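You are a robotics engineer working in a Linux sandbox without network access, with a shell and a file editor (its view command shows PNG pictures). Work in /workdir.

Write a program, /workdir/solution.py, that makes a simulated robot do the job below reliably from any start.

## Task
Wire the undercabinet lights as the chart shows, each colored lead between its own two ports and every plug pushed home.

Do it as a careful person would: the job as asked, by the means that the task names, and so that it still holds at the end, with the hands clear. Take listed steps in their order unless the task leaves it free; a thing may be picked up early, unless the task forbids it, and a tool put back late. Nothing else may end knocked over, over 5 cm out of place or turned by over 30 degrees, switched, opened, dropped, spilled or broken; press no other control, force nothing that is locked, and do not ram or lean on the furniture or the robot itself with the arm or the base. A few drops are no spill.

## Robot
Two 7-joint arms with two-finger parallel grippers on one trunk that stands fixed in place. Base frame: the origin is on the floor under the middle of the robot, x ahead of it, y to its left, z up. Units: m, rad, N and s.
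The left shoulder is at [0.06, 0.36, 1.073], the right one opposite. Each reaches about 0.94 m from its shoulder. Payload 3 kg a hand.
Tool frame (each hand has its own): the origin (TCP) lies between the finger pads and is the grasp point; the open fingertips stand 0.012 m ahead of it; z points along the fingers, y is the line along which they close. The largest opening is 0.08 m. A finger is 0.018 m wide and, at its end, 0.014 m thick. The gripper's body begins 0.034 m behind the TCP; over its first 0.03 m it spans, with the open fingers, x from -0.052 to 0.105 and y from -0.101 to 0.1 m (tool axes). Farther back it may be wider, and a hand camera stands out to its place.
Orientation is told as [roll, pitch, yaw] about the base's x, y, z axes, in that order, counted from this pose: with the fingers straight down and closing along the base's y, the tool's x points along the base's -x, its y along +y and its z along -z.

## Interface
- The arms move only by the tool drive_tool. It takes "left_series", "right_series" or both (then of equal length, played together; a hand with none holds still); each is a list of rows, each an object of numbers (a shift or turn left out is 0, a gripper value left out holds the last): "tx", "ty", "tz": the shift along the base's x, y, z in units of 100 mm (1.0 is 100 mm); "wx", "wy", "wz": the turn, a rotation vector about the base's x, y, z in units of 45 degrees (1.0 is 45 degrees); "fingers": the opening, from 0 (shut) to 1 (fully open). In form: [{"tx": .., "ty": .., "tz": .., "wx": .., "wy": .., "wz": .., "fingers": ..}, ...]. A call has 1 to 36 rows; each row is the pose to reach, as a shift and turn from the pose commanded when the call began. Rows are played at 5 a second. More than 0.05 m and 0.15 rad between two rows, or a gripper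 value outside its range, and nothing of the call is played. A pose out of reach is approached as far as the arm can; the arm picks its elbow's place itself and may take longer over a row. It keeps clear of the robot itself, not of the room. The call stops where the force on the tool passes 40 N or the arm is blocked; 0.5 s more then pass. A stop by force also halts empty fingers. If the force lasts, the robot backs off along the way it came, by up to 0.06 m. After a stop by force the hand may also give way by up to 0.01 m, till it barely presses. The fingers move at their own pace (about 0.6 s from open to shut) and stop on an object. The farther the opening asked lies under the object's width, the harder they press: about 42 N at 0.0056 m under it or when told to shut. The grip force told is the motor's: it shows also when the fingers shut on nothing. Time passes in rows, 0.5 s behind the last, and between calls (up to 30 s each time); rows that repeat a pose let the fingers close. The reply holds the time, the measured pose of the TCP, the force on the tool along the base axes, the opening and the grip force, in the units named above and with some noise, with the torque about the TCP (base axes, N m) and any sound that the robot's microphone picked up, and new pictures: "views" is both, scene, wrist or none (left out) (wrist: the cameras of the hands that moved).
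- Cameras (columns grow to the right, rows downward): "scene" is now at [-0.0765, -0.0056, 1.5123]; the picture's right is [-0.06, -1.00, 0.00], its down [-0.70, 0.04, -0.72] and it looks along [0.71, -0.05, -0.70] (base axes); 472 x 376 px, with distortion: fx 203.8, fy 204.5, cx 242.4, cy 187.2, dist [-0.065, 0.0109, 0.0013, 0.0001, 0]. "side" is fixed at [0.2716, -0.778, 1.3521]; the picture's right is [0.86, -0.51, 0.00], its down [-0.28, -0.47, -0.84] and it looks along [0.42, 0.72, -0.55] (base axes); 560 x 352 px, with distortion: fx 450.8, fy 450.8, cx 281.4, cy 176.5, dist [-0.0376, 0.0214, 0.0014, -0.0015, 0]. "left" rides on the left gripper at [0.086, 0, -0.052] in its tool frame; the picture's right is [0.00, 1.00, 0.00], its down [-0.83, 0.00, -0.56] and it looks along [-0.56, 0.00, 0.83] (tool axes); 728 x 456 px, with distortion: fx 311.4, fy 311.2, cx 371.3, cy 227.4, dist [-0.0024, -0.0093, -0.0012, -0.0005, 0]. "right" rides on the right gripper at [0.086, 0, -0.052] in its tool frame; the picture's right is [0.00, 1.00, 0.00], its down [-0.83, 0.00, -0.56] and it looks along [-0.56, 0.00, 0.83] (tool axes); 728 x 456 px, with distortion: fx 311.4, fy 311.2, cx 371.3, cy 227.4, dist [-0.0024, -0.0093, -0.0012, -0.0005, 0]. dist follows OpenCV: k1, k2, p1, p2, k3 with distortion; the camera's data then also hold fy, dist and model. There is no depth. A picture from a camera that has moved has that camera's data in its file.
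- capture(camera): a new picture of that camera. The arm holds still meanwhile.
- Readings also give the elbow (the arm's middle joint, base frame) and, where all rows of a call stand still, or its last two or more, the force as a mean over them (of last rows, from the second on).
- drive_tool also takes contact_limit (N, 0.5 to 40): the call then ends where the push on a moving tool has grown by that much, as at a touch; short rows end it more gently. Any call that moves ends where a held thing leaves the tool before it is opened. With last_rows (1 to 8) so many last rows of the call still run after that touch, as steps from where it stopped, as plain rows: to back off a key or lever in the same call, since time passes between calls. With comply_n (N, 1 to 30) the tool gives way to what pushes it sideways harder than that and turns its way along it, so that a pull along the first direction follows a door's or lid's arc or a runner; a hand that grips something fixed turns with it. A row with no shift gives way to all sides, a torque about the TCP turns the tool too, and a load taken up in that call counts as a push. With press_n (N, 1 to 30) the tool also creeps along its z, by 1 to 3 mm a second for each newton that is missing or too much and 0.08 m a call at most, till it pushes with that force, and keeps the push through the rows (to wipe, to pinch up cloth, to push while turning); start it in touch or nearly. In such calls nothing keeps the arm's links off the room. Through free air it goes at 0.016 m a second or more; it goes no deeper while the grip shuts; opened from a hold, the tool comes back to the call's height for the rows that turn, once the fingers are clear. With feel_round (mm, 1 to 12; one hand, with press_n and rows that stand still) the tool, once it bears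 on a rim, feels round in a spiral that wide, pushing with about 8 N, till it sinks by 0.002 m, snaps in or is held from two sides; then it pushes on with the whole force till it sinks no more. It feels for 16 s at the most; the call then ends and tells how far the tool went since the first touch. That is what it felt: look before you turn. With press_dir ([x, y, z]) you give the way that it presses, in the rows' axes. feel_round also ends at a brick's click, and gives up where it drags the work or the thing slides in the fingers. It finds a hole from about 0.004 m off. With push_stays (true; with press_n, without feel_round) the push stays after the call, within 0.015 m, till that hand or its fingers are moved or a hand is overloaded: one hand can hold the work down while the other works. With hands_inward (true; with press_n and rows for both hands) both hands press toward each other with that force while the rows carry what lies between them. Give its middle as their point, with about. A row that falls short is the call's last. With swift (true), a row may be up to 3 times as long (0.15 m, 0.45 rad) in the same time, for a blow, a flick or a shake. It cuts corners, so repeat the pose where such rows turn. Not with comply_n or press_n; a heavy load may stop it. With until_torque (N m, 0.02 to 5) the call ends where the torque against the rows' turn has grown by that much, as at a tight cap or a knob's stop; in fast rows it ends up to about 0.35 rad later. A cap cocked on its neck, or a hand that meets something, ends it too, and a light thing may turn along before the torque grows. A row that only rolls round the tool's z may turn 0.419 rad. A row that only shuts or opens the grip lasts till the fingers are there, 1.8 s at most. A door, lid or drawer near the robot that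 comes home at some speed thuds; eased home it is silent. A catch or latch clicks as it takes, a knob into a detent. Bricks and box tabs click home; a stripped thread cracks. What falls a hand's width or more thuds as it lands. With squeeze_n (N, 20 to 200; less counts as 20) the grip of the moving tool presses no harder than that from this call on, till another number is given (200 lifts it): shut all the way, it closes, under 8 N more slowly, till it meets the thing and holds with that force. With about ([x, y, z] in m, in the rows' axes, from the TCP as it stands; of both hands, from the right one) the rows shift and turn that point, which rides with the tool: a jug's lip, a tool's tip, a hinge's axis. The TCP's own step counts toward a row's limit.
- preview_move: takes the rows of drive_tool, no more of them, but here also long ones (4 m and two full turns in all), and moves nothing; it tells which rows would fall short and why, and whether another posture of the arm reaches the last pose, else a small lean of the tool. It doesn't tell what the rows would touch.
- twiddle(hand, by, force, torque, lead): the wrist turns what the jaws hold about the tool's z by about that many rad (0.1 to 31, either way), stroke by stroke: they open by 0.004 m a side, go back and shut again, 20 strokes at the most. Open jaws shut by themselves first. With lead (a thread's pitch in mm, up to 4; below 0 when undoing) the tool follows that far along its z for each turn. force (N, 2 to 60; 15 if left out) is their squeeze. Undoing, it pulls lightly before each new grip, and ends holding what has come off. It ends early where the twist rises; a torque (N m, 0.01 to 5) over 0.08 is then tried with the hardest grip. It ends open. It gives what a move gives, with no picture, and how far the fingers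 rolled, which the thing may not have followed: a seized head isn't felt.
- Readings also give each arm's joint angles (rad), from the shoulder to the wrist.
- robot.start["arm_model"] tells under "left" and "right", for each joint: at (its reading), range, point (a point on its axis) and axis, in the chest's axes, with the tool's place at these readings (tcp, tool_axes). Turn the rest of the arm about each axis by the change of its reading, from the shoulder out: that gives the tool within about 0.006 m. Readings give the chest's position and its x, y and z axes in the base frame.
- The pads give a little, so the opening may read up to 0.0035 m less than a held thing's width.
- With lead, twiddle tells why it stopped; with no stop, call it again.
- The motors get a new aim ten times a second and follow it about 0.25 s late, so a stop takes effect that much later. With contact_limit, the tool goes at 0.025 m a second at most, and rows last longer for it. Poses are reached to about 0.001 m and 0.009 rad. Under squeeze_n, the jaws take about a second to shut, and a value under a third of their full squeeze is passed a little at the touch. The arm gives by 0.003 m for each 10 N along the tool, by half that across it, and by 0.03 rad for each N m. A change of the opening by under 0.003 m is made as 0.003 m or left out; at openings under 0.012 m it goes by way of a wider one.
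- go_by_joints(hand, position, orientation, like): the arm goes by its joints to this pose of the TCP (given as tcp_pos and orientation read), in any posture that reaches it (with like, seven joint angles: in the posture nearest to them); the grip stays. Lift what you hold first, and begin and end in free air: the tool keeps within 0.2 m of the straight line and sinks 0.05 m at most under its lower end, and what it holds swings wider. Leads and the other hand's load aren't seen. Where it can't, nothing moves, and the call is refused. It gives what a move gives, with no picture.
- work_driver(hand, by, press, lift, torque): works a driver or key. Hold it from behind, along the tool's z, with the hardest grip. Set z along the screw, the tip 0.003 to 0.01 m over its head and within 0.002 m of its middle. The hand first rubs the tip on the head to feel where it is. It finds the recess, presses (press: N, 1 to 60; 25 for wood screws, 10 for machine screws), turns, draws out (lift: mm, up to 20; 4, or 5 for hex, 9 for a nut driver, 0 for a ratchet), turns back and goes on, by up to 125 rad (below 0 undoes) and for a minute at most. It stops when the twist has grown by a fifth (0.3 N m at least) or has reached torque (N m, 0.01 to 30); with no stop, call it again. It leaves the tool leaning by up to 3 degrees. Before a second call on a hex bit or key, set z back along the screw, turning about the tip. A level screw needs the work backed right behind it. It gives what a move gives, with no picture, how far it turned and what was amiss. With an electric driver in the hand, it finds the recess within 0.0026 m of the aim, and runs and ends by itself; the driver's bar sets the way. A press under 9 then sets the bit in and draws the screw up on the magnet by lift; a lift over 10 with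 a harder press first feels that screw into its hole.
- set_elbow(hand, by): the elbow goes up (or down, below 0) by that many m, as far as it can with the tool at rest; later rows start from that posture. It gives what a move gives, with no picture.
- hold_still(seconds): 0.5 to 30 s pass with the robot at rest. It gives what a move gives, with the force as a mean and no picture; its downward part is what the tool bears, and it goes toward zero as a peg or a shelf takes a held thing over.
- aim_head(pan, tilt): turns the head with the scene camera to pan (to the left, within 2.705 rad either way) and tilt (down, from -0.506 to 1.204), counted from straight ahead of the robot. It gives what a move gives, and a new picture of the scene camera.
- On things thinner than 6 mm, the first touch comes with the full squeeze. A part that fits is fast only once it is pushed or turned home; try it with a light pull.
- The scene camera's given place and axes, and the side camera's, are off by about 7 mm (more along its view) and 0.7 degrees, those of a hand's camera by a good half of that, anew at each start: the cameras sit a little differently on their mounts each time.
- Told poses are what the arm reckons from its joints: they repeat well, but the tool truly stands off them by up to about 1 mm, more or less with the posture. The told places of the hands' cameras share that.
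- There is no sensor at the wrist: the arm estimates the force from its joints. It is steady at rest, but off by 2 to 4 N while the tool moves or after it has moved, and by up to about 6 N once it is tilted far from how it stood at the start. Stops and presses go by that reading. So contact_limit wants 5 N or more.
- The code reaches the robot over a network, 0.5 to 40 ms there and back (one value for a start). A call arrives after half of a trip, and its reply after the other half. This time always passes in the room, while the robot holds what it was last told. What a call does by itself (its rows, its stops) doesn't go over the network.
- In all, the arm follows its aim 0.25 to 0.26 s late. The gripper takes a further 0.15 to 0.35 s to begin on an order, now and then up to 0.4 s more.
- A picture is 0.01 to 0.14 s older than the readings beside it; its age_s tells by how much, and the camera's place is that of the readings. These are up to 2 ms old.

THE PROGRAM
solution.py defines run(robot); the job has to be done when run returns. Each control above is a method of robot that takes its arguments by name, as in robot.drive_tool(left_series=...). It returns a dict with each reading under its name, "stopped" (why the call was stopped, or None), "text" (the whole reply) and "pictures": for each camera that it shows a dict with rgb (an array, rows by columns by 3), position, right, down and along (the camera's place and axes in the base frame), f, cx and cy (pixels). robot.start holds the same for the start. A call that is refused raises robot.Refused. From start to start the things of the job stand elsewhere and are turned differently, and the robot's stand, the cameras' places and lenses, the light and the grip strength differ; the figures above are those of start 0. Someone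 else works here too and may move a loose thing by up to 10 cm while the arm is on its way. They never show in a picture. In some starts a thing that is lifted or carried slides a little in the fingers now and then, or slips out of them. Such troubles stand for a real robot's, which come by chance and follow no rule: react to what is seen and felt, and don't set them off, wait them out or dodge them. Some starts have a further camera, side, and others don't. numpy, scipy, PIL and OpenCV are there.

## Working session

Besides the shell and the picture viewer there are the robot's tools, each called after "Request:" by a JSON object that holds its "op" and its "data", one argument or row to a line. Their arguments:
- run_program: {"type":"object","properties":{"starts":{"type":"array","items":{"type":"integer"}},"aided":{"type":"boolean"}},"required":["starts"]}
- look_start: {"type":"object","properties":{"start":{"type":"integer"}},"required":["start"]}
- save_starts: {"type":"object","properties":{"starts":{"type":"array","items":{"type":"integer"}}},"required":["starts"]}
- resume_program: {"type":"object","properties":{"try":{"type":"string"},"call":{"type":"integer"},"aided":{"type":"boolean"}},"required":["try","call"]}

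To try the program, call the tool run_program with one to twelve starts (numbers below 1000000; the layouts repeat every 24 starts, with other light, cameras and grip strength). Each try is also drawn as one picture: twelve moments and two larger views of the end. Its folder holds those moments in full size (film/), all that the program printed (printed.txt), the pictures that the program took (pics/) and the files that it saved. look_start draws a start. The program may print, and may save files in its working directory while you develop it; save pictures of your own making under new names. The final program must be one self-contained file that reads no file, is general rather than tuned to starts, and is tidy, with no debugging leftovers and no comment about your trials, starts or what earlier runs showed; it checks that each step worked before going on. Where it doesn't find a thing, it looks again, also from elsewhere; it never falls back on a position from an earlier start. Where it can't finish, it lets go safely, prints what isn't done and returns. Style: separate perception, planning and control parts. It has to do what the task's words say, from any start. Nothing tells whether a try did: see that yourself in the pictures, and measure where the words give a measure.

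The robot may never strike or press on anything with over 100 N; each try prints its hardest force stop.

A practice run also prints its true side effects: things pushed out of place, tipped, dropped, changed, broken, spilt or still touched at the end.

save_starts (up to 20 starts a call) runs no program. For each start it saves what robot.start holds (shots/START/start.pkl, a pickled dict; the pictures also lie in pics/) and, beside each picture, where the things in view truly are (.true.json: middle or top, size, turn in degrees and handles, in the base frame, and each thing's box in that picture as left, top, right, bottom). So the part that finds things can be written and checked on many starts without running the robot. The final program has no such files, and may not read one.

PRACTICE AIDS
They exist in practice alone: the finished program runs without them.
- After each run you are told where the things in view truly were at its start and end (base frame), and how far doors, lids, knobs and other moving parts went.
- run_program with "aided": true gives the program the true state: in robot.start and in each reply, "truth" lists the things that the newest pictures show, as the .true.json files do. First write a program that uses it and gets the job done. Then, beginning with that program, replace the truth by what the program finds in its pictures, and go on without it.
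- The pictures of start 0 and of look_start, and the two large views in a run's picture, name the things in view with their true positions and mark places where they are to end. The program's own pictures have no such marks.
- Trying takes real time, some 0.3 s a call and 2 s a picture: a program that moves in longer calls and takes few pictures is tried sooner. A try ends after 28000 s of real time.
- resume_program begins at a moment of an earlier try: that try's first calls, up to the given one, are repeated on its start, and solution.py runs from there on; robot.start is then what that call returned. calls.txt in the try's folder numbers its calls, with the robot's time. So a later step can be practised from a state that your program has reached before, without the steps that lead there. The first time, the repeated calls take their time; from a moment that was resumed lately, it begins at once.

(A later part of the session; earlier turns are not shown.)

View /workdir/v/a.png

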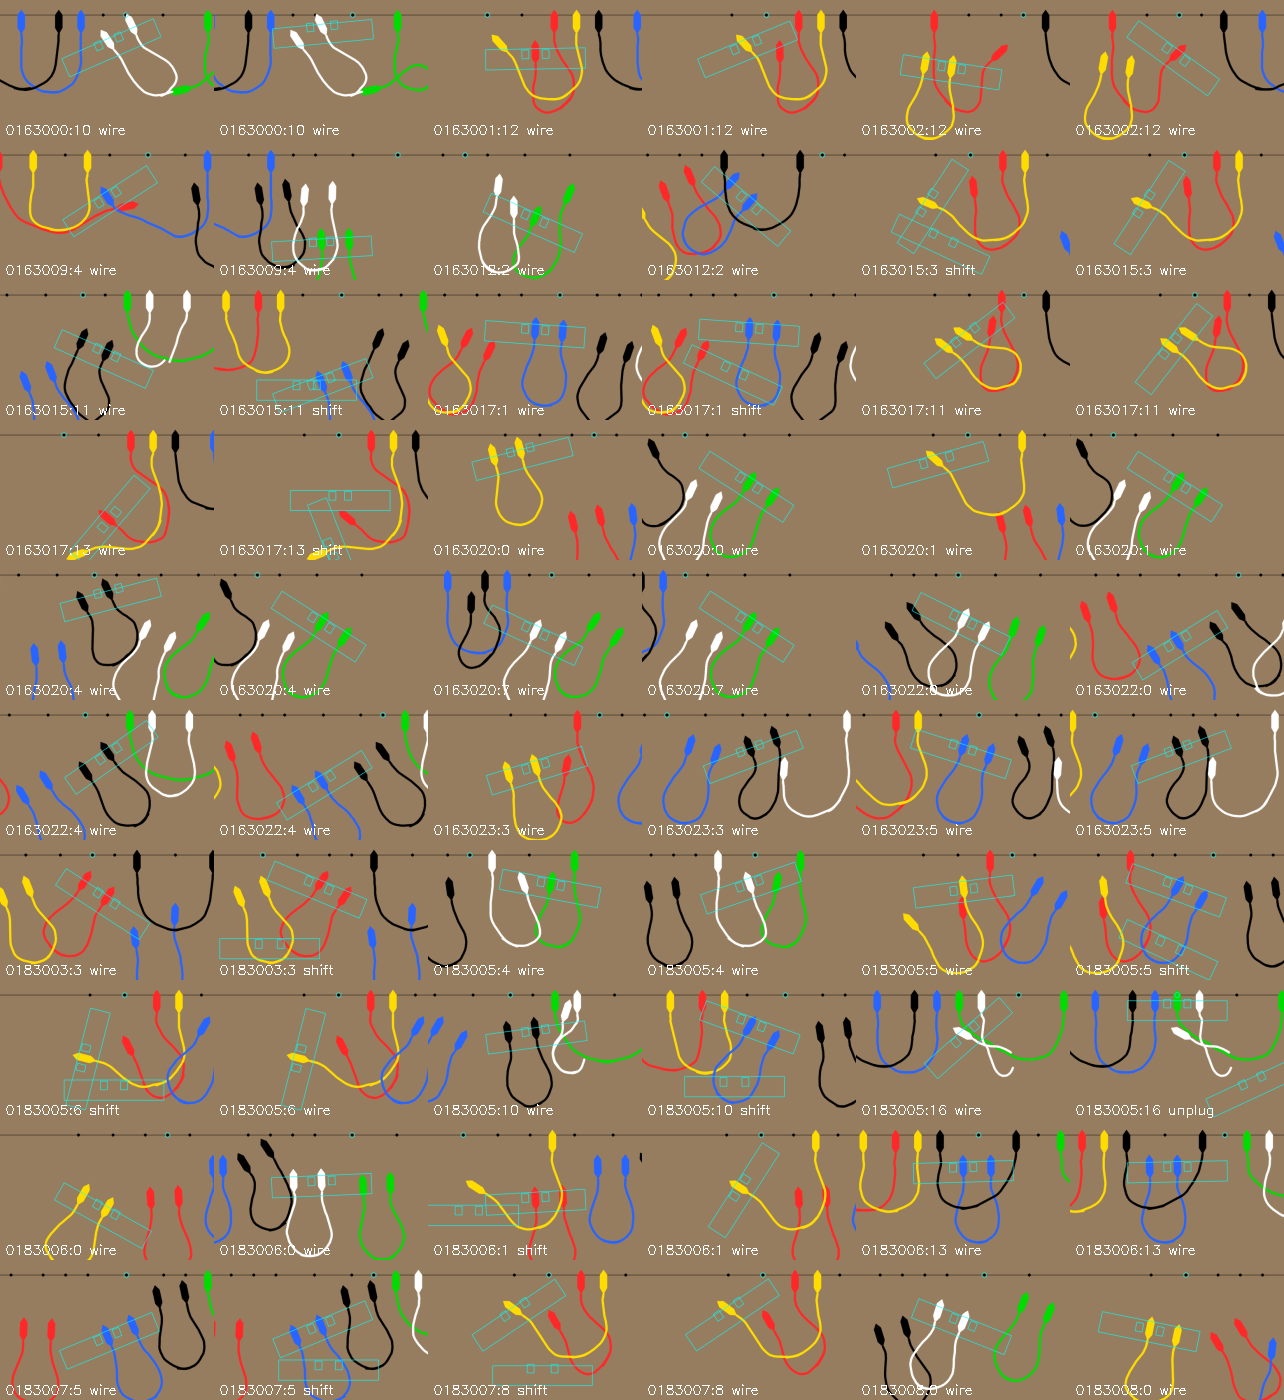

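Request:
{"op": "run_program", "data": {
  "starts": [4008,4011,4013,4014,4015,5018,5025,5026,5028,5030,5033,5039]
}}

```text
start 4008: the program ran to its end; ended at 801 s after 355 calls; force stops 1, the hardest at 42 N; side effects: none; picture: runs/023_start4008/film.png
truly, at the start (base frame, m): yellow lead middle [0.532, 0.249, 0.74]; yellow plug middle [0.628, 0.227, 0.747], turned -119.0 degrees; yellow plug middle [0.601, 0.179, 0.747], turned -119.0 degrees; red lead middle [0.562, 0.1, 0.742]; red plug middle [0.658, 0.126, 0.747], turned -91.0 degrees; red plug middle [0.657, 0.07, 0.747], turned -91.0 degrees; blue lead middle [0.663, -0.023, 0.743]; blue plug middle [0.752, 0.021, 0.747], turned -80.0 degrees; blue plug middle [0.762, -0.034, 0.747], turned -80.0 degrees; black lead middle [0.659, -0.168, 0.743]; black plug middle [0.743, -0.116, 0.747], turned -74.0 degrees; black plug middle [0.758, -0.17, 0.747], turned -74.0 degrees; white lead middle [0.688, -0.334, 0.743]; white plug middle [0.75, -0.252, 0.747], turned -58.0 degrees; white plug middle [0.779, -0.299, 0.747], turned -58.0 degrees; green lead middle [0.534, -0.31, 0.741]
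truly, at the end (base frame, m): yellow lead middle [0.703, 0.101, 0.768]; yellow plug middle [0.786, 0.044, 0.775], turned -93.0 degrees; yellow plug middle [0.786, 0.155, 0.775], turned 113.0 degrees; red lead middle [0.697, 0.16, 0.757]; red plug middle [0.786, 0.225, 0.775], turned -90.0 degrees; red plug middle [0.786, 0.09, 0.775], turned -90.0 degrees; blue lead middle [0.693, -0.138, 0.757]; blue plug middle [0.786, -0.078, 0.775], turned -90.0 degrees; blue plug middle [0.786, -0.199, 0.775], turned -90.0 degrees; black lead middle [0.695, -0.079, 0.758]; black plug middle [0.786, 0.0, 0.775], turned -90.0 degrees; black plug middle [0.786, -0.154, 0.775], turned -90.0 degrees; white lead middle [0.691, -0.336, 0.758]; white plug middle [0.786, -0.289, 0.775], turned -90.0 degrees; white plug middle [0.786, -0.364, 0.775], turned -90.0 degrees; green lead middle [0.727, -0.35, 0.763]
All plugs are home.

start 4011: the program ran to its end; ended at 513 s after 225 calls; force stops 0; side effects: none; picture: runs/023_start4011/film.png
truly, at the start (base frame, m): yellow lead middle [0.637, 0.163, 0.743]; yellow plug middle [0.716, 0.223, 0.747], turned -69.0 degrees; yellow plug middle [0.736, 0.17, 0.747], turned -69.0 degrees; red lead middle [0.651, 0.084, 0.744]; red plug middle [0.747, 0.055, 0.747], turned -123.0 degrees; red plug middle [0.715, 0.009, 0.747], turned -123.0 degrees; blue lead middle [0.584, -0.116, 0.743]; blue plug middle [0.673, -0.062, 0.747], turned -70.0 degrees; blue plug middle [0.682, -0.13, 0.747], turned -82.0 degrees; black lead middle [0.659, -0.185, 0.743]; black plug middle [0.753, -0.155, 0.747], turned -90.0 degrees; black plug middle [0.755, -0.211, 0.747], turned -88.0 degrees; white lead middle [0.662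, -0.311, 0.743]; white plug middle [0.747, -0.26, 0.747], turned -75.0 degrees; white plug middle [0.762, -0.314, 0.747], turned -75.0 degrees; green lead middle [0.664, -0.5, 0.743]
truly, at the end (base frame, m): yellow lead middle [0.698, 0.061, 0.762]; yellow plug middle [0.786, 0.105, 0.775], turned -90.0 degrees; yellow plug middle [0.786, -0.005, 0.775], turned -90.0 degrees; red lead middle [0.696, 0.091, 0.76]; red plug middle [0.786, 0.175, 0.775], turned -89.0 degrees; red plug middle [0.786, 0.04, 0.775], turned -90.0 degrees; blue lead middle [0.693, -0.178, 0.759]; blue plug middle [0.786, -0.128, 0.775], turned -90.0 degrees; blue plug middle [0.786, -0.248, 0.775], turned -91.0 degrees; black lead middle [0.707, -0.154, 0.763]; black plug middle [0.786, -0.05, 0.775], turned -90.0 degrees; black plug middle [0.786, -0.204, 0.775], turned -90.0 degrees; white lead middle [0.692, -0.377, 0.757]; white plug middle [0.786, -0.338, 0.775], turned -90.0 degrees; white plug middle [0.786, -0.414, 0.775], turned -90.0 degrees; green lead middle [0.703, -0.399, 0.763]
All plugs are home.

start 4013: the program ran to its end; ended at 1329 s after 560 calls; force stops 4, the hardest at 43 N; side effects: none; picture: runs/023_start4013/film.png
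truly, at the start (base frame, m): yellow lead middle [0.55, 0.417, 0.742]; yellow plug middle [0.648, 0.404, 0.747], turned -113.0 degrees; yellow plug middle [0.626, 0.353, 0.747], turned -113.0 degrees; red lead middle [0.6, 0.262, 0.743]; red plug middle [0.692, 0.296, 0.747], turned -85.0 degrees; red plug middle [0.697, 0.241, 0.747], turned -88.0 degrees; blue lead middle [0.639, 0.168, 0.743]; blue plug middle [0.736, 0.145, 0.747], turned -120.0 degrees; blue plug middle [0.708, 0.097, 0.747], turned -120.0 degrees; black lead middle [0.633, -0.04, 0.743]; black plug middle [0.724, 0.001, 0.747], turned -82.0 degrees; black plug middle [0.732, -0.054, 0.747], turned -82.0 degrees; white lead middle [0.628, -0.206, 0.744]; white plug middle [0.71, -0.147, 0.747], turned -73.0 degrees; white plug middle [0.725, -0.201, 0.748], turned -69.0 degrees; green lead middle [0.65, -0.295, 0.745]
truly, at the end (base frame, m): yellow lead middle [0.693, 0.25, 0.759]; yellow plug middle [0.786, 0.305, 0.775], turned -90.0 degrees; yellow plug middle [0.786, 0.195, 0.775], turned -90.0 degrees; red lead middle [0.694, 0.306, 0.757]; red plug middle [0.786, 0.375, 0.775], turned -90.0 degrees; red plug middle [0.786, 0.24, 0.775], turned -90.0 degrees; blue lead middle [0.696, 0.029, 0.759]; blue plug middle [0.786, 0.072, 0.775], turned -90.0 degrees; blue plug middle [0.786, -0.049, 0.775], turned -90.0 degrees; black lead middle [0.7, 0.055, 0.76]; black plug middle [0.786, 0.149, 0.775], turned -89.0 degrees; black plug middle [0.786, -0.004, 0.775], turned -90.0 degrees; white lead middle [0.711, -0.191, 0.807]; white plug middle [0.785, -0.139, 0.774], turned -90.0 degrees; white plug middle [0.786, -0.214, 0.775], turned -113.0 degrees; green lead middle [0.765,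 -0.218, 0.771]
All plugs are home.

start 4014: the program ran to its end; ended at 564 s after 251 calls; force stops 4, the hardest at 50 N; side effects: none; picture: runs/023_start4014/film.png
truly, at the start (base frame, m): yellow lead middle [0.584, 0.238, 0.743]; yellow plug middle [0.681, 0.216, 0.747], turned -119.0 degrees; yellow plug middle [0.653, 0.167, 0.747], turned -119.0 degrees; red lead middle [0.578, 0.046, 0.743]; red plug middle [0.672, 0.079, 0.747], turned -87.0 degrees; red plug middle [0.675, 0.023, 0.747], turned -87.0 degrees; blue lead middle [0.641, -0.076, 0.743]; blue plug middle [0.736, -0.047, 0.747], turned -89.0 degrees; blue plug middle [0.736, -0.103, 0.747], turned -89.0 degrees; black lead middle [0.669, -0.199, 0.743]; black plug middle [0.743, -0.146, 0.747], turned -58.0 degrees; black plug middle [0.772, -0.193, 0.747], turned -58.0 degrees; white lead middle [0.613, -0.276, 0.743]; white plug middle [0.707, -0.246, 0.747], turned -89.0 degrees; white plug middle [0.709, -0.302, 0.747], turned -89.0 degrees; green lead middle [0.606, -0.424, 0.743]
truly, at the end (base frame, m): yellow lead middle [0.692, 0.113, 0.76]; yellow plug middle [0.786, 0.155, 0.775], turned -90.0 degrees; yellow plug middle [0.785, 0.046, 0.775], turned -93.0 degrees; red lead middle [0.693, 0.157, 0.76]; red plug middle [0.786, 0.225, 0.775], turned -90.0 degrees; red plug middle [0.786, 0.09, 0.775], turned -90.0 degrees; blue lead middle [0.695, -0.121, 0.758]; blue plug middle [0.786, -0.078, 0.775], turned -90.0 degrees; blue plug middle [0.786, -0.199, 0.775], turned -90.0 degrees; black lead middle [0.699, -0.094, 0.763]; black plug middle [0.786, -0.001, 0.775], turned -89.0 degrees; black plug middle [0.786, -0.154, 0.775], turned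 -89.0 degrees; white lead middle [0.692, -0.328, 0.757]; white plug middle [0.786, -0.289, 0.775], turned -90.0 degrees; white plug middle [0.786, -0.364, 0.775], turned -90.0 degrees; green lead middle [0.703, -0.349, 0.763]
All plugs are home.

start 4015: the program ran to its end; ended at 512 s after 226 calls; force stops 0; side effects: none; picture: runs/023_start4015/film.png
truly, at the start (base frame, m): yellow lead middle [0.639, 0.239, 0.743]; yellow plug middle [0.735, 0.217, 0.747], turned -119.0 degrees; yellow plug middle [0.708, 0.168, 0.747], turned -119.0 degrees; red lead middle [0.594, 0.055, 0.743]; red plug middle [0.691, 0.08, 0.747], turned -92.0 degrees; red plug middle [0.688, 0.024, 0.747], turned -92.0 degrees; blue lead middle [0.599, -0.151, 0.743]; blue plug middle [0.677, -0.09, 0.747], turned -68.0 degrees; blue plug middle [0.698, -0.142, 0.747], turned -68.0 degrees; black lead middle [0.668, -0.238, 0.743]; black plug middle [0.756, -0.191, 0.747], turned -78.0 degrees; black plug middle [0.767, -0.246, 0.747], turned -78.0 degrees; white lead middle [0.598, -0.261, 0.744]; white plug middle [0.692, -0.295, 0.747], turned -125.0 degrees; white plug middle [0.658, -0.339, 0.747], turned -127.0 degrees; green lead middle [0.618, -0.409, 0.743]
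truly, at the end (base frame, m): yellow lead middle [0.693, 0.057, 0.757]; yellow plug middle [0.785, 0.105, 0.775], turned -91.0 degrees; yellow plug middle [0.786, -0.005, 0.775], turned -90.0 degrees; red lead middle [0.697, 0.091, 0.758]; red plug middle [0.786, 0.175, 0.775], turned -90.0 degrees; red plug middle [0.786, 0.04, 0.775], turned -90.0 degrees; blue lead middle [0.699, -0.166, 0.758]; blue plug middle [0.786, -0.128, 0.775], turned -90.0 degrees; blue plug middle [0.786, -0.248, 0.775], turned -91.0 degrees; black lead middle [0.697, -0.141, 0.758]; black plug middle [0.786, -0.05, 0.775], turned -90.0 degrees; black plug middle [0.786, -0.203, 0.775], turned -90.0 degrees; white lead middle [0.692, -0.377, 0.758]; white plug middle [0.786, -0.339, 0.775], turned -90.0 degrees; white plug middle [0.786, -0.414, 0.775], turned -90.0 degrees; green lead middle [0.705, -0.398, 0.757]
All plugs are home.

start 5018: the program ran to its end; ended at 643 s after 274 calls; force stops 3, the hardest at 49 N; side effects: none; picture: runs/023_start5018/film.png
truly, at the start (base frame, m): yellow lead middle [0.606, 0.381, 0.743]; yellow plug middle [0.703, 0.395, 0.747], turned -98.0 degrees; yellow plug middle [0.695, 0.339, 0.747], turned -98.0 degrees; red lead middle [0.65, 0.297, 0.743]; red plug middle [0.753, 0.286, 0.747], turned -126.0 degrees; red plug middle [0.721, 0.241, 0.747], turned -126.0 degrees; blue lead middle [0.55, 0.104, 0.742]; blue plug middle [0.646, 0.131, 0.747], turned -91.0 degrees; blue plug middle [0.645, 0.075, 0.747], turned -91.0 degrees; black lead middle [0.624, -0.024, 0.743]; black plug middle [0.707, 0.03, 0.747], turned -73.0 degrees; black plug middle [0.723, -0.024, 0.747], turned -73.0 degrees; white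 lead middle [0.585, -0.122, 0.743]; white plug middle [0.679, -0.091, 0.747], turned -89.0 degrees; white plug middle [0.681, -0.147, 0.747], turned -89.0 degrees; green lead middle [0.575, -0.28, 0.743]
truly, at the end (base frame, m): yellow lead middle [0.694, 0.253, 0.756]; yellow plug middle [0.786, 0.305, 0.775], turned -90.0 degrees; yellow plug middle [0.786, 0.195, 0.776], turned -90.0 degrees; red lead middle [0.761, 0.273, 0.791]; red plug middle [0.786, 0.375, 0.775], turned -90.0 degrees; red plug middle [0.786, 0.24, 0.775], turned -90.0 degrees; blue lead middle [0.709, 0.042, 0.771]; blue plug middle [0.785, -0.048, 0.775], turned -92.0 degrees; blue plug middle [0.786, 0.072, 0.775], turned -45.0 degrees; black lead middle [0.697, 0.06, 0.758]; black plug middle [0.786, 0.15, 0.775], turned -90.0 degrees; black plug middle [0.786, -0.004, 0.775], turned -90.0 degrees; white lead middle [0.694, -0.167, 0.756]; white plug middle [0.786, -0.139, 0.775], turned -90.0 degrees; white plug middle [0.786, -0.214, 0.775], turned -90.0 degrees; green lead middle [0.704, -0.2, 0.758]
All plugs are home.

start 5025: the program ran to its end; ended at 502 s after 216 calls; force stops 0; side effects: none; picture: runs/023_start5025/film.png
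truly, at the start (base frame, m): yellow lead middle [0.66, 0.278, 0.743]; yellow plug middle [0.757, 0.298, 0.747], turned -94.0 degrees; yellow plug middle [0.753, 0.242, 0.747], turned -94.0 degrees; red lead middle [0.551, 0.007, 0.742]; red plug middle [0.648, 0.029, 0.747], turned -94.0 degrees; red plug middle [0.645, -0.028, 0.748], turned -95.0 degrees; blue lead middle [0.642, -0.029, 0.744]; blue plug middle [0.744, 0.002, 0.747], turned -112.0 degrees; blue plug middle [0.723, -0.05, 0.747], turned -112.0 degrees; black lead middle [0.63, -0.219, 0.743]; black plug middle [0.72, -0.175, 0.747], turned -82.0 degrees; black plug middle [0.728, -0.231, 0.747], turned -80.0 degrees; white lead middle [0.625, -0.289, 0.744]; white plug middle [0.718, -0.266, 0.747], turned -95.0 degrees; white plug middle [0.723, -0.322, 0.747], turned -93.0 degrees; green lead middle [0.533, -0.332, 0.741]
truly, at the end (base frame, m): yellow lead middle [0.693, 0.1, 0.757]; yellow plug middle [0.786, 0.155, 0.775], turned -90.0 degrees; yellow plug middle [0.786, 0.045, 0.775], turned -90.0 degrees; red lead middle [0.693, 0.158, 0.759]; red plug middle [0.786, 0.225, 0.775], turned -90.0 degrees; red plug middle [0.786, 0.09, 0.775], turned -90.0 degrees; blue lead middle [0.697, -0.161, 0.758]; blue plug middle [0.786, -0.078, 0.775], turned -90.0 degrees; blue plug middle [0.786, -0.198, 0.775], turned -90.0 degrees; black lead middle [0.696, -0.08, 0.758]; black plug middle [0.786, 0.0, 0.775], turned -90.0 degrees; black plug middle [0.786, -0.153, 0.775], turned -90.0 degrees; white lead middle [0.694, -0.322, 0.757]; white plug middle [0.786, -0.288, 0.775], turned -90.0 degrees; white plug middle [0.786, -0.364, 0.775], turned -90.0 degrees; green lead middle [0.728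, -0.349, 0.767]
All plugs are home.

start 5026: the program ran to its end; ended at 596 s after 270 calls; force stops 0; side effects: none; picture: runs/023_start5026/film.png
truly, at the start (base frame, m): yellow lead middle [0.641, 0.448, 0.743]; yellow plug middle [0.733, 0.412, 0.747], turned -128.0 degrees; yellow plug middle [0.699, 0.367, 0.747], turned -128.0 degrees; red lead middle [0.675, 0.164, 0.743]; red plug middle [0.746, 0.233, 0.747], turned -62.0 degrees; red plug middle [0.772, 0.184, 0.747], turned -62.0 degrees; blue lead middle [0.621, 0.079, 0.744]; blue plug middle [0.694, 0.151, 0.748], turned -59.0 degrees; blue plug middle [0.715, 0.099, 0.747], turned -61.0 degrees; black lead middle [0.622, 0.009, 0.745]; black plug middle [0.721, -0.008, 0.747], turned -114.0 degrees; black plug middle [0.696, -0.055, 0.747], turned -115.0 degrees; white lead middle [0.613, -0.127, 0.743]; white plug middle [0.71, -0.115, 0.747], turned -97.0 degrees; white plug middle [0.704, -0.17, 0.747], turned -102.0 degrees; green lead middle [0.572, -0.221, 0.743]
truly, at the end (base frame, m): yellow lead middle [0.694, 0.25, 0.758]; yellow plug middle [0.785, 0.305, 0.776], turned -90.0 degrees; yellow plug middle [0.786, 0.195, 0.775], turned -90.0 degrees; red lead middle [0.694, 0.305, 0.757]; red plug middle [0.786, 0.375, 0.775], turned -90.0 degrees; red plug middle [0.785, 0.24, 0.775], turned -90.0 degrees; blue lead middle [0.699, 0.036, 0.765]; blue plug middle [0.786, 0.072, 0.775], turned -36.0 degrees; blue plug middle [0.785, -0.048, 0.775], turned -93.0 degrees; black lead middle [0.698, 0.065, 0.76]; black plug middle [0.786, 0.15, 0.775], turned -89.0 degrees; black plug middle [0.786, -0.003, 0.775], turned -90.0 degrees; white lead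 middle [0.692, -0.177, 0.757]; white plug middle [0.786, -0.138, 0.775], turned -90.0 degrees; white plug middle [0.786, -0.214, 0.775], turned -90.0 degrees; green lead middle [0.703, -0.199, 0.763]
All plugs are home.

start 5028: the program ran to its end; ended at 612 s after 266 calls; force stops 0; side effects: none; picture: runs/023_start5028/film.png
truly, at the start (base frame, m): yellow lead middle [0.594, 0.098, 0.743]; yellow plug middle [0.662, 0.17, 0.747], turned -59.0 degrees; yellow plug middle [0.69, 0.122, 0.747], turned -59.0 degrees; red lead middle [0.655, 0.009, 0.744]; red plug middle [0.727, 0.071, 0.747], turned -71.0 degrees; red plug middle [0.758, 0.02, 0.747], turned -67.0 degrees; blue lead middle [0.655, -0.019, 0.744]; blue plug middle [0.747, -0.065, 0.747], turned -131.0 degrees; blue plug middle [0.704, -0.101, 0.747], turned -130.0 degrees; black lead middle [0.641, -0.265, 0.743]; black plug middle [0.725, -0.21, 0.747], turned -72.0 degrees; black plug middle [0.742, -0.267, 0.747], turned -76.0 degrees; white lead middle [0.624, -0.36, 0.744]; white plug middle [0.738, -0.36, 0.747], turned -98.0 degrees; white plug middle [0.694, -0.391, 0.748], turned -90.0 degrees; green lead middle [0.609, -0.446, 0.744]
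truly, at the end (base frame, m): yellow lead middle [0.693, 0.047, 0.757]; yellow plug middle [0.786, 0.105, 0.775], turned -90.0 degrees; yellow plug middle [0.786, -0.005, 0.775], turned -90.0 degrees; red lead middle [0.694, 0.097, 0.758]; red plug middle [0.786, 0.175, 0.775], turned -90.0 degrees; red plug middle [0.785, 0.04, 0.775], turned -89.0 degrees; blue lead middle [0.699, -0.168, 0.765]; blue plug middle [0.786, -0.128, 0.775], turned -80.0 degrees; blue plug middle [0.786, -0.248, 0.775], turned -91.0 degrees; black lead middle [0.699, -0.136, 0.758]; black plug middle [0.786, -0.05, 0.775], turned -89.0 degrees; black plug middle [0.786, -0.204, 0.775], turned -90.0 degrees; white lead middle [0.692, -0.378, 0.758]; white plug middle [0.786, -0.339, 0.775], turned -90.0 degrees; white plug middle [0.786, -0.414, 0.775], turned -90.0 degrees; green lead middle [0.703, -0.396, 0.763]
All plugs are home.

start 5030: the program ran to its end; ended at 471 s after 215 calls; force stops 0; side effects: none; picture: runs/023_start5030/film.png
truly, at the start (base frame, m): yellow lead middle [0.6, 0.416, 0.743]; yellow plug middle [0.698, 0.424, 0.747], turned -101.0 degrees; yellow plug middle [0.687, 0.369, 0.747], turned -102.0 degrees; red lead middle [0.528, 0.236, 0.74]; red plug middle [0.608, 0.295, 0.747], turned -70.0 degrees; red plug middle [0.627, 0.242, 0.747], turned -70.0 degrees; blue lead middle [0.623, 0.189, 0.744]; blue plug middle [0.722, 0.214, 0.747], turned -98.0 degrees; blue plug middle [0.715, 0.159, 0.747], turned -98.0 degrees; black lead middle [0.651, 0.128, 0.743]; black plug middle [0.747, 0.104, 0.747], turned -120.0 degrees; black plug middle [0.719, 0.056, 0.747], turned -120.0 degrees; white lead middle [0.588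, -0.073, 0.743]; white plug middle [0.684, -0.047, 0.747], turned -91.0 degrees; white plug middle [0.683, -0.103, 0.747], turned -91.0 degrees; green lead middle [0.677, -0.243, 0.743]
truly, at the end (base frame, m): yellow lead middle [0.693, 0.3, 0.757]; yellow plug middle [0.786, 0.355, 0.775], turned -90.0 degrees; yellow plug middle [0.786, 0.245, 0.775], turned -90.0 degrees; red lead middle [0.714, 0.34, 0.765]; red plug middle [0.786, 0.29, 0.774], turned -90.0 degrees; red plug middle [0.786, 0.425, 0.775], turned -90.0 degrees; blue lead middle [0.695, 0.055, 0.756]; blue plug middle [0.785, 0.122, 0.776], turned -91.0 degrees; blue plug middle [0.786, 0.002, 0.775], turned -90.0 degrees; black lead middle [0.697, 0.114, 0.756]; black plug middle [0.785, 0.2, 0.774], turned -89.0 degrees; black plug middle [0.786, 0.047, 0.775], turned -90.0 degrees; white lead middle [0.692, -0.126, 0.757]; white plug middle [0.786, -0.088, 0.775], turned -90.0 degrees; white plug middle [0.786, -0.164, 0.775], turned -90.0 degrees; green lead middle [0.703, -0.148, 0.763]
All plugs are home.

start 5033: the program ran to its end; ended at 492 s after 224 calls; force stops 0; side effects: none; picture: runs/023_start5033/film.png
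truly, at the start (base frame, m): yellow lead middle [0.618, 0.102, 0.744]; yellow plug middle [0.696, 0.16, 0.747], turned -71.0 degrees; yellow plug middle [0.717, 0.109, 0.747], turned -69.0 degrees; red lead middle [0.616, 0.082, 0.744]; red plug middle [0.712, 0.06, 0.748], turned -116.0 degrees; red plug middle [0.687, 0.015, 0.747], turned -115.0 degrees; blue lead middle [0.634, -0.097, 0.743]; blue plug middle [0.732, -0.078, 0.747], turned -95.0 degrees; blue plug middle [0.727, -0.134, 0.747], turned -95.0 degrees; black lead middle [0.602, -0.211, 0.743]; black plug middle [0.701, -0.213, 0.747], turned -108.0 degrees; black plug middle [0.684, -0.267, 0.747], turned -108.0 degrees; white lead middle [0.669, -0.329, 0.743]; white plug middle [0.768, -0.32, 0.747], turned -101.0 degrees; white plug middle [0.757, -0.374, 0.747], turned -101.0 degrees; green lead middle [0.583, -0.52, 0.743]
truly, at the end (base frame, m): yellow lead middle [0.694, 0.06, 0.757]; yellow plug middle [0.786, 0.105, 0.775], turned -90.0 degrees; yellow plug middle [0.786, -0.005, 0.775], turned -91.0 degrees; red lead middle [0.695, 0.102, 0.76]; red plug middle [0.785, 0.175, 0.776], turned -90.0 degrees; red plug middle [0.786, 0.04, 0.775], turned -90.0 degrees; blue lead middle [0.694, -0.175, 0.758]; blue plug middle [0.786, -0.128, 0.774], turned -90.0 degrees; blue plug middle [0.786, -0.248, 0.775], turned -91.0 degrees; black lead middle [0.702, -0.15, 0.76]; black plug middle [0.785, -0.051, 0.774], turned -88.0 degrees; black plug middle [0.786, -0.204, 0.775], turned -90.0 degrees; white lead middle [0.692, -0.374, 0.757]; white plug middle [0.786, -0.338, 0.775], turned -90.0 degrees; white plug middle [0.786, -0.414, 0.775], turned -90.0 degrees; green lead middle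 [0.703, -0.399, 0.762]
All plugs are home.

start 5039: the program ran to its end; ended at 624 s after 272 calls; force stops 2, the hardest at 48 N; side effects: none; picture: runs/023_start5039/film.png
truly, at the start (base frame, m): yellow lead middle [0.599, 0.23, 0.744]; yellow plug middle [0.684, 0.281, 0.747], turned -75.0 degrees; yellow plug middle [0.697, 0.227, 0.747], turned -76.0 degrees; red lead middle [0.598, 0.138, 0.745]; red plug middle [0.693, 0.162, 0.747], turned -92.0 degrees; red plug middle [0.693, 0.106, 0.747], turned -92.0 degrees; blue lead middle [0.639, 0.009, 0.743]; blue plug middle [0.738, 0.004, 0.747], turned -109.0 degrees; blue plug middle [0.72, -0.049, 0.747], turned -110.0 degrees; black lead middle [0.653, -0.141, 0.743]; black plug middle [0.736, -0.117, 0.747], turned -70.0 degrees; black plug middle [0.755, -0.17, 0.747], turned -70.0 degrees; white lead middle [0.593, -0.206, 0.743]; white plug middle [0.69, -0.187, 0.747], turned -95.0 degrees; white plug middle [0.685, -0.242, 0.747], turned -95.0 degrees; green lead middle [0.617, -0.396, 0.743]
truly, at the end (base frame, m): yellow lead middle [0.74, 0.14, 0.79]; yellow plug middle [0.786, 0.205, 0.775], turned -90.0 degrees; yellow plug middle [0.786, 0.095, 0.775], turned 80.0 degrees; red lead middle [0.693, 0.21, 0.769]; red plug middle [0.786, 0.275, 0.775], turned -90.0 degrees; red plug middle [0.786, 0.14, 0.775], turned -90.0 degrees; blue lead middle [0.693, -0.092, 0.76]; blue plug middle [0.786, -0.028, 0.775], turned -90.0 degrees; blue plug middle [0.786, -0.148, 0.775], turned -90.0 degrees; black lead middle [0.694, -0.025, 0.761]; black plug middle [0.785, 0.049, 0.775], turned -87.0 degrees; black plug middle [0.785, -0.104, 0.776], turned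 -90.0 degrees; white lead middle [0.692, -0.278, 0.757]; white plug middle [0.786, -0.239, 0.775], turned -90.0 degrees; white plug middle [0.786, -0.314, 0.775], turned -90.0 degrees; green lead middle [0.703, -0.299, 0.763]
All plugs are home.
```

```bash
cd /workdir/dev; ls; cat ov.sh; ./ov.sh ../runs/023* 2>&1 | cut -c1-260 | head -80
```

```text
build.sh
cal007.pkl
drag.pkl
e1.py
e2.py
e3.py
ed.py
exp.py
explore_base.py
force.py
geo.py
kin.py
lib.py
mkresume.py
mont.py
ov.sh
pr.sh
pushes.py
replay.py
resume.py
seq.py
short.py
src
src_008
src_009
src_011
src_013
src_015
src_016
src_018
src_020
src_021
t1.py
t10.py
t11.py
t12.py
t13.py
t14.py
t15.py
t16.py
t17.py
t18.py
t19.py
t2.py
t20.py
t21.py
t22.py
t23.py
t24.py
t25.py
t26.py
t27.py
t28.py
t29.py
t3.py
t30.py
t31.py
t32.py
t33.py
t34.py
t35.py
t36.py
t37.py
t38.py
t39.py
t4.py
t40.py
t41.py
t42.py
t43.py
t44.py
t45.py
t46.py
t47.py
t48.py
t49.py
t5.py
t50.py
t51.py
t52.py
t6.py
t60.py
t61.py
t62.py
t63.py
t64.py
t65.py
t66.py
t67.py
t68.py
t69.py
t7.py
t70.py
t71.py
t72.py
t8.py
t9.py
t_cal.py
tail.py
tops.py
#!/bin/bash
# compact overview of runs
for d in "$@"; do echo "== $d"; grep -v '^  #' $d/log.txt | grep -v ^SURVEY | python3 -c "
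import sys,re
o=[]
for l in sys.stdin:
    m=re.match(r' confirm cpu \S+ (\w+)->(\d+) (\w)\w+ (WIRE|SHIFT|TOW|PRESS|UNPLUG).*cost (\S+).*tilt (\S+) tw (\S+)',l)
    if m: o.append('%s%s%s%s:%.1f'%(m[1][:3],m[2],m[3],'' if m[4]=='WIRE' else '/'+m[4][0],float(m[5])))
    elif l.startswith(' PUSH ok'): o[-1]+='+'
    elif l.startswith('ports'): o.append('ports '+' '.join(l.split()[-2:]))
    elif l.startswith(('calibrated',' PRESS')): pass
    else: o.append('<'+l.strip()[:110]+'>')
print(' '.join(o))"; echo "   feel: $(grep -c press_n $d/log.txt) thud: $(grep -c thud $d/log.txt) hidden: $(grep ^SURVEY $d/log.txt | grep -c "\['") wide: $(grep ^SURVEY $d/log.txt | grep -vc 'views 4')"; done
== ../runs/023_start4008
ports 0.0345 ryrykbkbgwwg yel1l/S:2.3 red0l:0.3+ red2l:0.4+ gre11r:0.4 <SLIP 13>+ bla6r:0.4+ blu7r:0.5+ blu5r:1.0 <PIN -3.8>+ bla4r:1.3+ yel3l:0.4+ <!! confirm Setback the plug is harder to take than it seemed> yel1l/T:6.9 <!! set_down Setback the lead is caug
   feel: 1 thud: 0 hidden: 0 wide: 0
== ../runs/023_start4011
ports 0.0345 ryrykbkbgwwg bla6r:0.4+ blu5r/S:2.3 bla4r:0.5+ red0l/S:2.8 red2l:0.5+ whi10r:0.5+ whi9r:0.7+ blu7r:0.3+ blu5r:0.3+ gre8r:0.6+ gre11r:0.8+ red0l:0.3+ yel1l:0.3+ yel3l/S:6.2 yel3r/S:3.8 yel3l:0.7 <PIN 4.5>+ <INSPECT [0.0, 0.3, -1.3, -1.8, -1.8, 0.3,
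   feel: 0 thud: 0 hidden: 0 wide: 0
== ../runs/023_start4013
ports 0.0345 ryrykbkbgwwg yel1l/S:2.4 red0l:0.3+ red2l:0.3+ yel3l:0.3+ yel1l:2.9+ gre11r:0.3 <PIN 1.6>+ whi9r:0.3+ whi10r:0.4+ blu5l/S:2.5 blu7l/S:2.5 bla4l:0.3+ bla6r:1.0+ blu7r:0.5+ blu5l:0.4+ gre8r/S:8.8 gre8r:1.2 <!! take Setback the fingers do not hold th
   feel: 6 thud: 0 hidden: 2 wide: 1
== ../runs/023_start4014
ports 0.0335 ryrykbkbgwwg whi10r:0.4 <PIN -1.8>+ yel3l:0.4+ yel1l:0.4+ gre11r:0.4+ red0l/S:3.0 <!! set_down Setback the lead is caught> red2l:0.4+ red0l/S:4.8 red0l:0.4+ bla4r:1.0 <PIN -5.8>+ whi9r:0.4+ gre8r/S:3.5 gre8r:0.2 <PIN -1.5> <PUSH FAILED [-19.5, -13
   feel: 3 thud: 0 hidden: 4 wide: 0
== ../runs/023_start4015
ports 0.0345 ryrykbkbgwwg gre8r:0.3+ gre11r:0.4+ whi10r:0.3 <SLIP 8>+ whi9r/S:4.2 whi9r:0.3+ blu7r/S:2.5 blu5r:0.3+ bla6r/S:2.7 blu7r:0.3+ red2l:0.5+ yel3l:0.6+ yel1l:1.0+ red0l/S:4.5 red0l:0.5+ bla4r:2.1+ bla6r:0.3+ <INSPECT [0.9, -0.6, -0.4, -0.9, -0.9, 0.4,
   feel: 0 thud: 0 hidden: 0 wide: 0
== ../runs/023_start5018
ports 0.0345 ryrykbkbgwwg gre11r:0.3+ whi10r/S:2.2 whi9r:0.3+ gre8r/S:2.8 bla6r:0.6+ blu7r:0.5+ blu5l:0.8+ bla4r/S:5.6 bla4l:3.6 <SLIP 18>+ gre8r:4.2+ whi10r/S:3.6 whi10r:0.4+ red0l:0.8+ red2l:0.5+ yel3l/S:3.6 yel1l:2.2+ yel3l:0.3 <PUSH FAILED [-16.3, 167.8, 3
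   feel: 3 thud: 0 hidden: 0 wide: 0
== ../runs/023_start5025
ports 0.0345 ryrykbkbgwwg blu7r:0.3+ red2r/S:2.8 blu5r:0.6+ yel3l:0.5+ yel1l:1.2+ red0l:0.3+ red2l:0.4+ gre11r:1.1+ bla4r:2.4 <PIN -4.3>+ bla6r/S:3.6 bla6r:0.4+ whi9r:0.3+ gre8r:0.3+ whi10r/S:3.4 whi10r:0.3+ <INSPECT [0.3, 0.8, 0.3, -1.0, -1.3, -1.5, -4.8, 0.0
   feel: 1 thud: 0 hidden: 0 wide: 0
== ../runs/023_start5026
ports 0.0345 ryrykbkbgwwg whi9r:0.3+ gre8r:0.3+ gre11r:0.3+ whi10r:0.3+ red0l:0.4+ yel3l/S:2.6 <SLIP 15> red2l:1.0 <PIN -2.8>+ bla4l:0.3+ bla6r:0.6+ blu7r:0.6+ blu5l/S:4.7 blu5l/S:4.6 yel3l:0.3+ yel1l/S:6.0 yel1l:0.3+ blu5l/S:3.2 blu5l/S:3.3 blu5l/S:3.3 blu5l/
   feel: 0 thud: 2 hidden: 0 wide: 0
== ../runs/023_start5028
ports 0.0345 ryrykbkbgwwg bla4r:0.4+ bla6r:1.1+ blu7r:0.3+ whi9r:0.3+ gre11r:0.3+ red2l:1.5+ yel1l/S:2.3 yel3l:0.6+ yel1l:0.3+ <!! confirm Setback the plug is harder to take than it seemed> red0l/S:3.0 blu5l/S:7.5 red0l/S:3.2 blu5r/T:6.1 blu5r:2.4 <SLIP 15>+ r
   feel: 0 thud: 0 hidden: 3 wide: 0
== ../runs/023_start5030
ports 0.0345 ryrykbkbgwwg whi10r:0.3+ whi9r:0.4+ gre8r:1.2+ gre11r:0.9+ bla6l:0.5+ yel3l:0.3+ yel1l:0.3+ blu7l:3.0+ blu5l:0.5+ red0l:0.3+ red2l/T:6.5 red2l:1.1 <SLIP 14>+ bla4l/S:8.4 bla4l:0.4 <PIN 1.8>+ <CREPT y -0.333 by -1.4> gre11r/P:0.4 <INSPECT [0.6, 0.6
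   feel: 0 thud: 0 hidden: 0 wide: 0
== ../runs/023_start5033
ports 0.0345 ryrykbkbgwwg gre11r:0.3+ blu5r/S:2.4 bla4r:0.4 <PIN 2.2>+ bla6r:0.3+ blu7r:0.3+ blu5r:0.3 <PIN 1.6>+ red2l:0.5+ whi9r:0.6+ gre8r:0.3+ whi10r:1.3+ yel1l:0.3+ red0l/S:3.6 yel3l/S:2.9 red0l:0.4 <PIN -4.2>+ yel3r:0.6+ <CREPT y -0.266 by -0.8> <CREPT y
   feel: 0 thud: 0 hidden: 0 wide: 0
== ../runs/023_start5039
ports 0.0343 ryrykbkbgwwg whi10r:0.3+ gre11r:0.3+ red2l:0.4+ bla4r:0.9+ whi9r:0.4+ bla6r:0.4+ gre8r:0.8 <PIN -1.6>+ blu7r/S:4.2 blu5r/S:2.8 <!! set_down Setback the lead is caught> blu7r:0.3+ blu5r/S:3.3 blu5r:0.5+ yel1l:0.3+ red0l/S:8.3 red0l:0.7+ yel3l/T:10.
   feel: 1 thud: 2 hidden: 0 wide: 0
```

```bash
cd /workdir/dev; ./ov.sh ../runs/023_start4013 ../runs/023_start4008 ../runs/023_start5026 ../runs/023_start5039 ../runs/023_start5018 2>&1; cat ../runs/023_start4013/printed.txt | tail -20; ls ../runs/023_start4013 ../runs/023_start4013/film
```

```text
== ../runs/023_start4013
ports 0.0345 ryrykbkbgwwg yel1l/S:2.4 red0l:0.3+ red2l:0.3+ yel3l:0.3+ yel1l:2.9+ gre11r:0.3 <PIN 1.6>+ whi9r:0.3+ whi10r:0.4+ blu5l/S:2.5 blu7l/S:2.5 bla4l:0.3+ bla6r:1.0+ blu7r:0.5+ blu5l:0.4+ gre8r/S:8.8 gre8r:1.2 <!! take Setback the fingers do not hold the plug> gre8r:1.1 <!! take Setback the fingers do not hold the plug> gre8r:1.6 <!! take Setback the fingers do not hold the plug> gre8r:1.6 <!! take Setback the fingers do not hold the plug> gre8r:1.5 <!! take Setback the fingers do not hold the plug> gre8r/S:3.1 <!! take Setback the fingers do not hold the plug> whi10r/U:11.8 gre8r/S:3.2 gre8r/S:3.4 gre11r/U:11.6 <!! confirm Setback the plug is harder to take than it seemed> gre8r/S:3.8 <!! take Setback something kept the fingers from coming down> gre8r:0.3+ gre11r:1.2 <PIN -7.8> <PUSH FAILED [-23.0, -351.6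, 31.2] h0 r-1> <!! set_down Setback the lead is caught> gre11r:0.4 <!! take Setback the fingers do not hold the plug> gre11r/S:3.9 <!! confirm Setback the plug is harder to take than it seemed> <!! confirm Setback the plug is harder to take than it seemed> <!! confirm Setback the plug is harder to take than it seemed> <!! confirm Setback the plug is harder to take than it seemed> <!! confirm Setback the plug is harder to take than it seemed> whi10r/S:4.3 <SLIP 28> whi10r:1.6 <PIN -1.9> <PUSH FAILED [-7.6, -256.7, 37.6] h-0 r-1> gre11r:0.9 <PIN 15.2> <PUSH FAILED [-17.3, -349.7, 26.4] h-1 r-0> gre11r:0.4+ whi10r/T:10.4 whi10r:0.5 <PUSH FAILED [-17.7, -258.8, 34.0] h-0 r-1> whi10r:0.3 <!! take Setback the fingers do not hold the plug> whi10r:1.0 <!! take Setback the fingers do not hold the plug> whi10r:0.8 <PIN 7.3> <PUSH FAILED [-23.0, -258.9, 38.4] h0 r-2> whi10r:0.6 <PIN -7.1>+ <CREPT y -0.184 by 1.0> whi9r/P:4.2 <INSPECT [0.1, 0.4, -0.9, 0.4, -1.4, -1.4, -0.1, 0.4, 0.1, -0.1, -0.4, 0.1]> <END 1328.7>
   feel: 6 thud: 0 hidden: 2 wide: 1
== ../runs/023_start4008
ports 0.0345 ryrykbkbgwwg yel1l/S:2.3 red0l:0.3+ red2l:0.4+ gre11r:0.4 <SLIP 13>+ bla6r:0.4+ blu7r:0.5+ blu5r:1.0 <PIN -3.8>+ bla4r:1.3+ yel3l:0.4+ <!! confirm Setback the plug is harder to take than it seemed> yel1l/T:6.9 <!! set_down Setback the lead is caught> yel1l/T:6.8 <!! set_down Setback the lead is caught> <!! confirm Setback the plug is harder to take than it seemed> red0l/U:11.7 yel1l/T:6.1 whi9r/S:2.6 gre8r:0.3+ whi10r/S:2.8 whi10r:0.3+ whi9r:0.3+ <!! confirm Setback the plug is harder to take than it seemed> <!! confirm Setback the plug is harder to take than it seemed> yel3l/U:11.9 yel1r/S:4.9 <SLIP 29> yel1l:0.4 <!! take Setback the fingers do not hold the plug> yel1l:0.8 <!! take Setback the fingers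 do not hold the plug> yel1l:0.8+ red0l:0.5+ yel3l:0.5+ <INSPECT [0.9, -0.9, -0.4, -0.9, -0.9, 0.9, -4.6, 0.9, 0.6, 0.4, 0.9, -1.4]> <END 801.2>
   feel: 1 thud: 0 hidden: 0 wide: 0
== ../runs/023_start5026
ports 0.0345 ryrykbkbgwwg whi9r:0.3+ gre8r:0.3+ gre11r:0.3+ whi10r:0.3+ red0l:0.4+ yel3l/S:2.6 <SLIP 15> red2l:1.0 <PIN -2.8>+ bla4l:0.3+ bla6r:0.6+ blu7r:0.6+ blu5l/S:4.7 blu5l/S:4.6 yel3l:0.3+ yel1l/S:6.0 yel1l:0.3+ blu5l/S:3.2 blu5l/S:3.3 blu5l/S:3.3 blu5l/T:6.2 blu5l:1.1+ <INSPECT [0.8, 0.5, 0.0, 1.8, -0.3, 0.0, -4.3, 1.8, 1.0, 0.0, -0.5, -0.3]> <END 595.6>
   feel: 0 thud: 2 hidden: 0 wide: 0
== ../runs/023_start5039
ports 0.0343 ryrykbkbgwwg whi10r:0.3+ gre11r:0.3+ red2l:0.4+ bla4r:0.9+ whi9r:0.4+ bla6r:0.4+ gre8r:0.8 <PIN -1.6>+ blu7r/S:4.2 blu5r/S:2.8 <!! set_down Setback the lead is caught> blu7r:0.3+ blu5r/S:3.3 blu5r:0.5+ yel1l:0.3+ red0l/S:8.3 red0l:0.7+ yel3l/T:10.1 yel3l/S:2.7 yel3r/S:3.0 yel3l:3.5 <PIN 2.5>+ <CREPT y 0.247 by 1.0> yel1l/P:0.7 <INSPECT [0.4, 0.9, -1.1, -1.4, -0.9, 0.4, -3.6, 0.1, 0.4, -0.1, 0.4, -1.6]> <END 624.4>
   feel: 1 thud: 2 hidden: 0 wide: 0
== ../runs/023_start5018
ports 0.0345 ryrykbkbgwwg gre11r:0.3+ whi10r/S:2.2 whi9r:0.3+ gre8r/S:2.8 bla6r:0.6+ blu7r:0.5+ blu5l:0.8+ bla4r/S:5.6 bla4l:3.6 <SLIP 18>+ gre8r:4.2+ whi10r/S:3.6 whi10r:0.4+ red0l:0.8+ red2l:0.5+ yel3l/S:3.6 yel1l:2.2+ yel3l:0.3 <PUSH FAILED [-16.3, 167.8, 34.7] h0 r-1> yel3l:0.3 <PUSH FAILED [-18.3, 167.9, 35.8] h0 r-2> yel3l:0.4+ <INSPECT [0.5, 1.0, 0.0, 0.5, -0.8, -0.8, -0.5, 0.5, 0.3, 0.0, -0.3, -1.8]> <END 642.5>
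   feel: 3 thud: 0 hidden: 0 wide: 0
All plugs are home.
../runs/023_start4013:
calls.txt
film
film.png
log.pkl
log.txt
pics
printed.txt
solution.py

../runs/023_start4013/film:
00_0s.png
01_39s.png
02_91s.png
03_136s.png
04_209s.png
05_293s.png
06_477s.png
07_657s.png
08_857s.png
09_1002s.png
10_1171s.png
11_1329s.png
```

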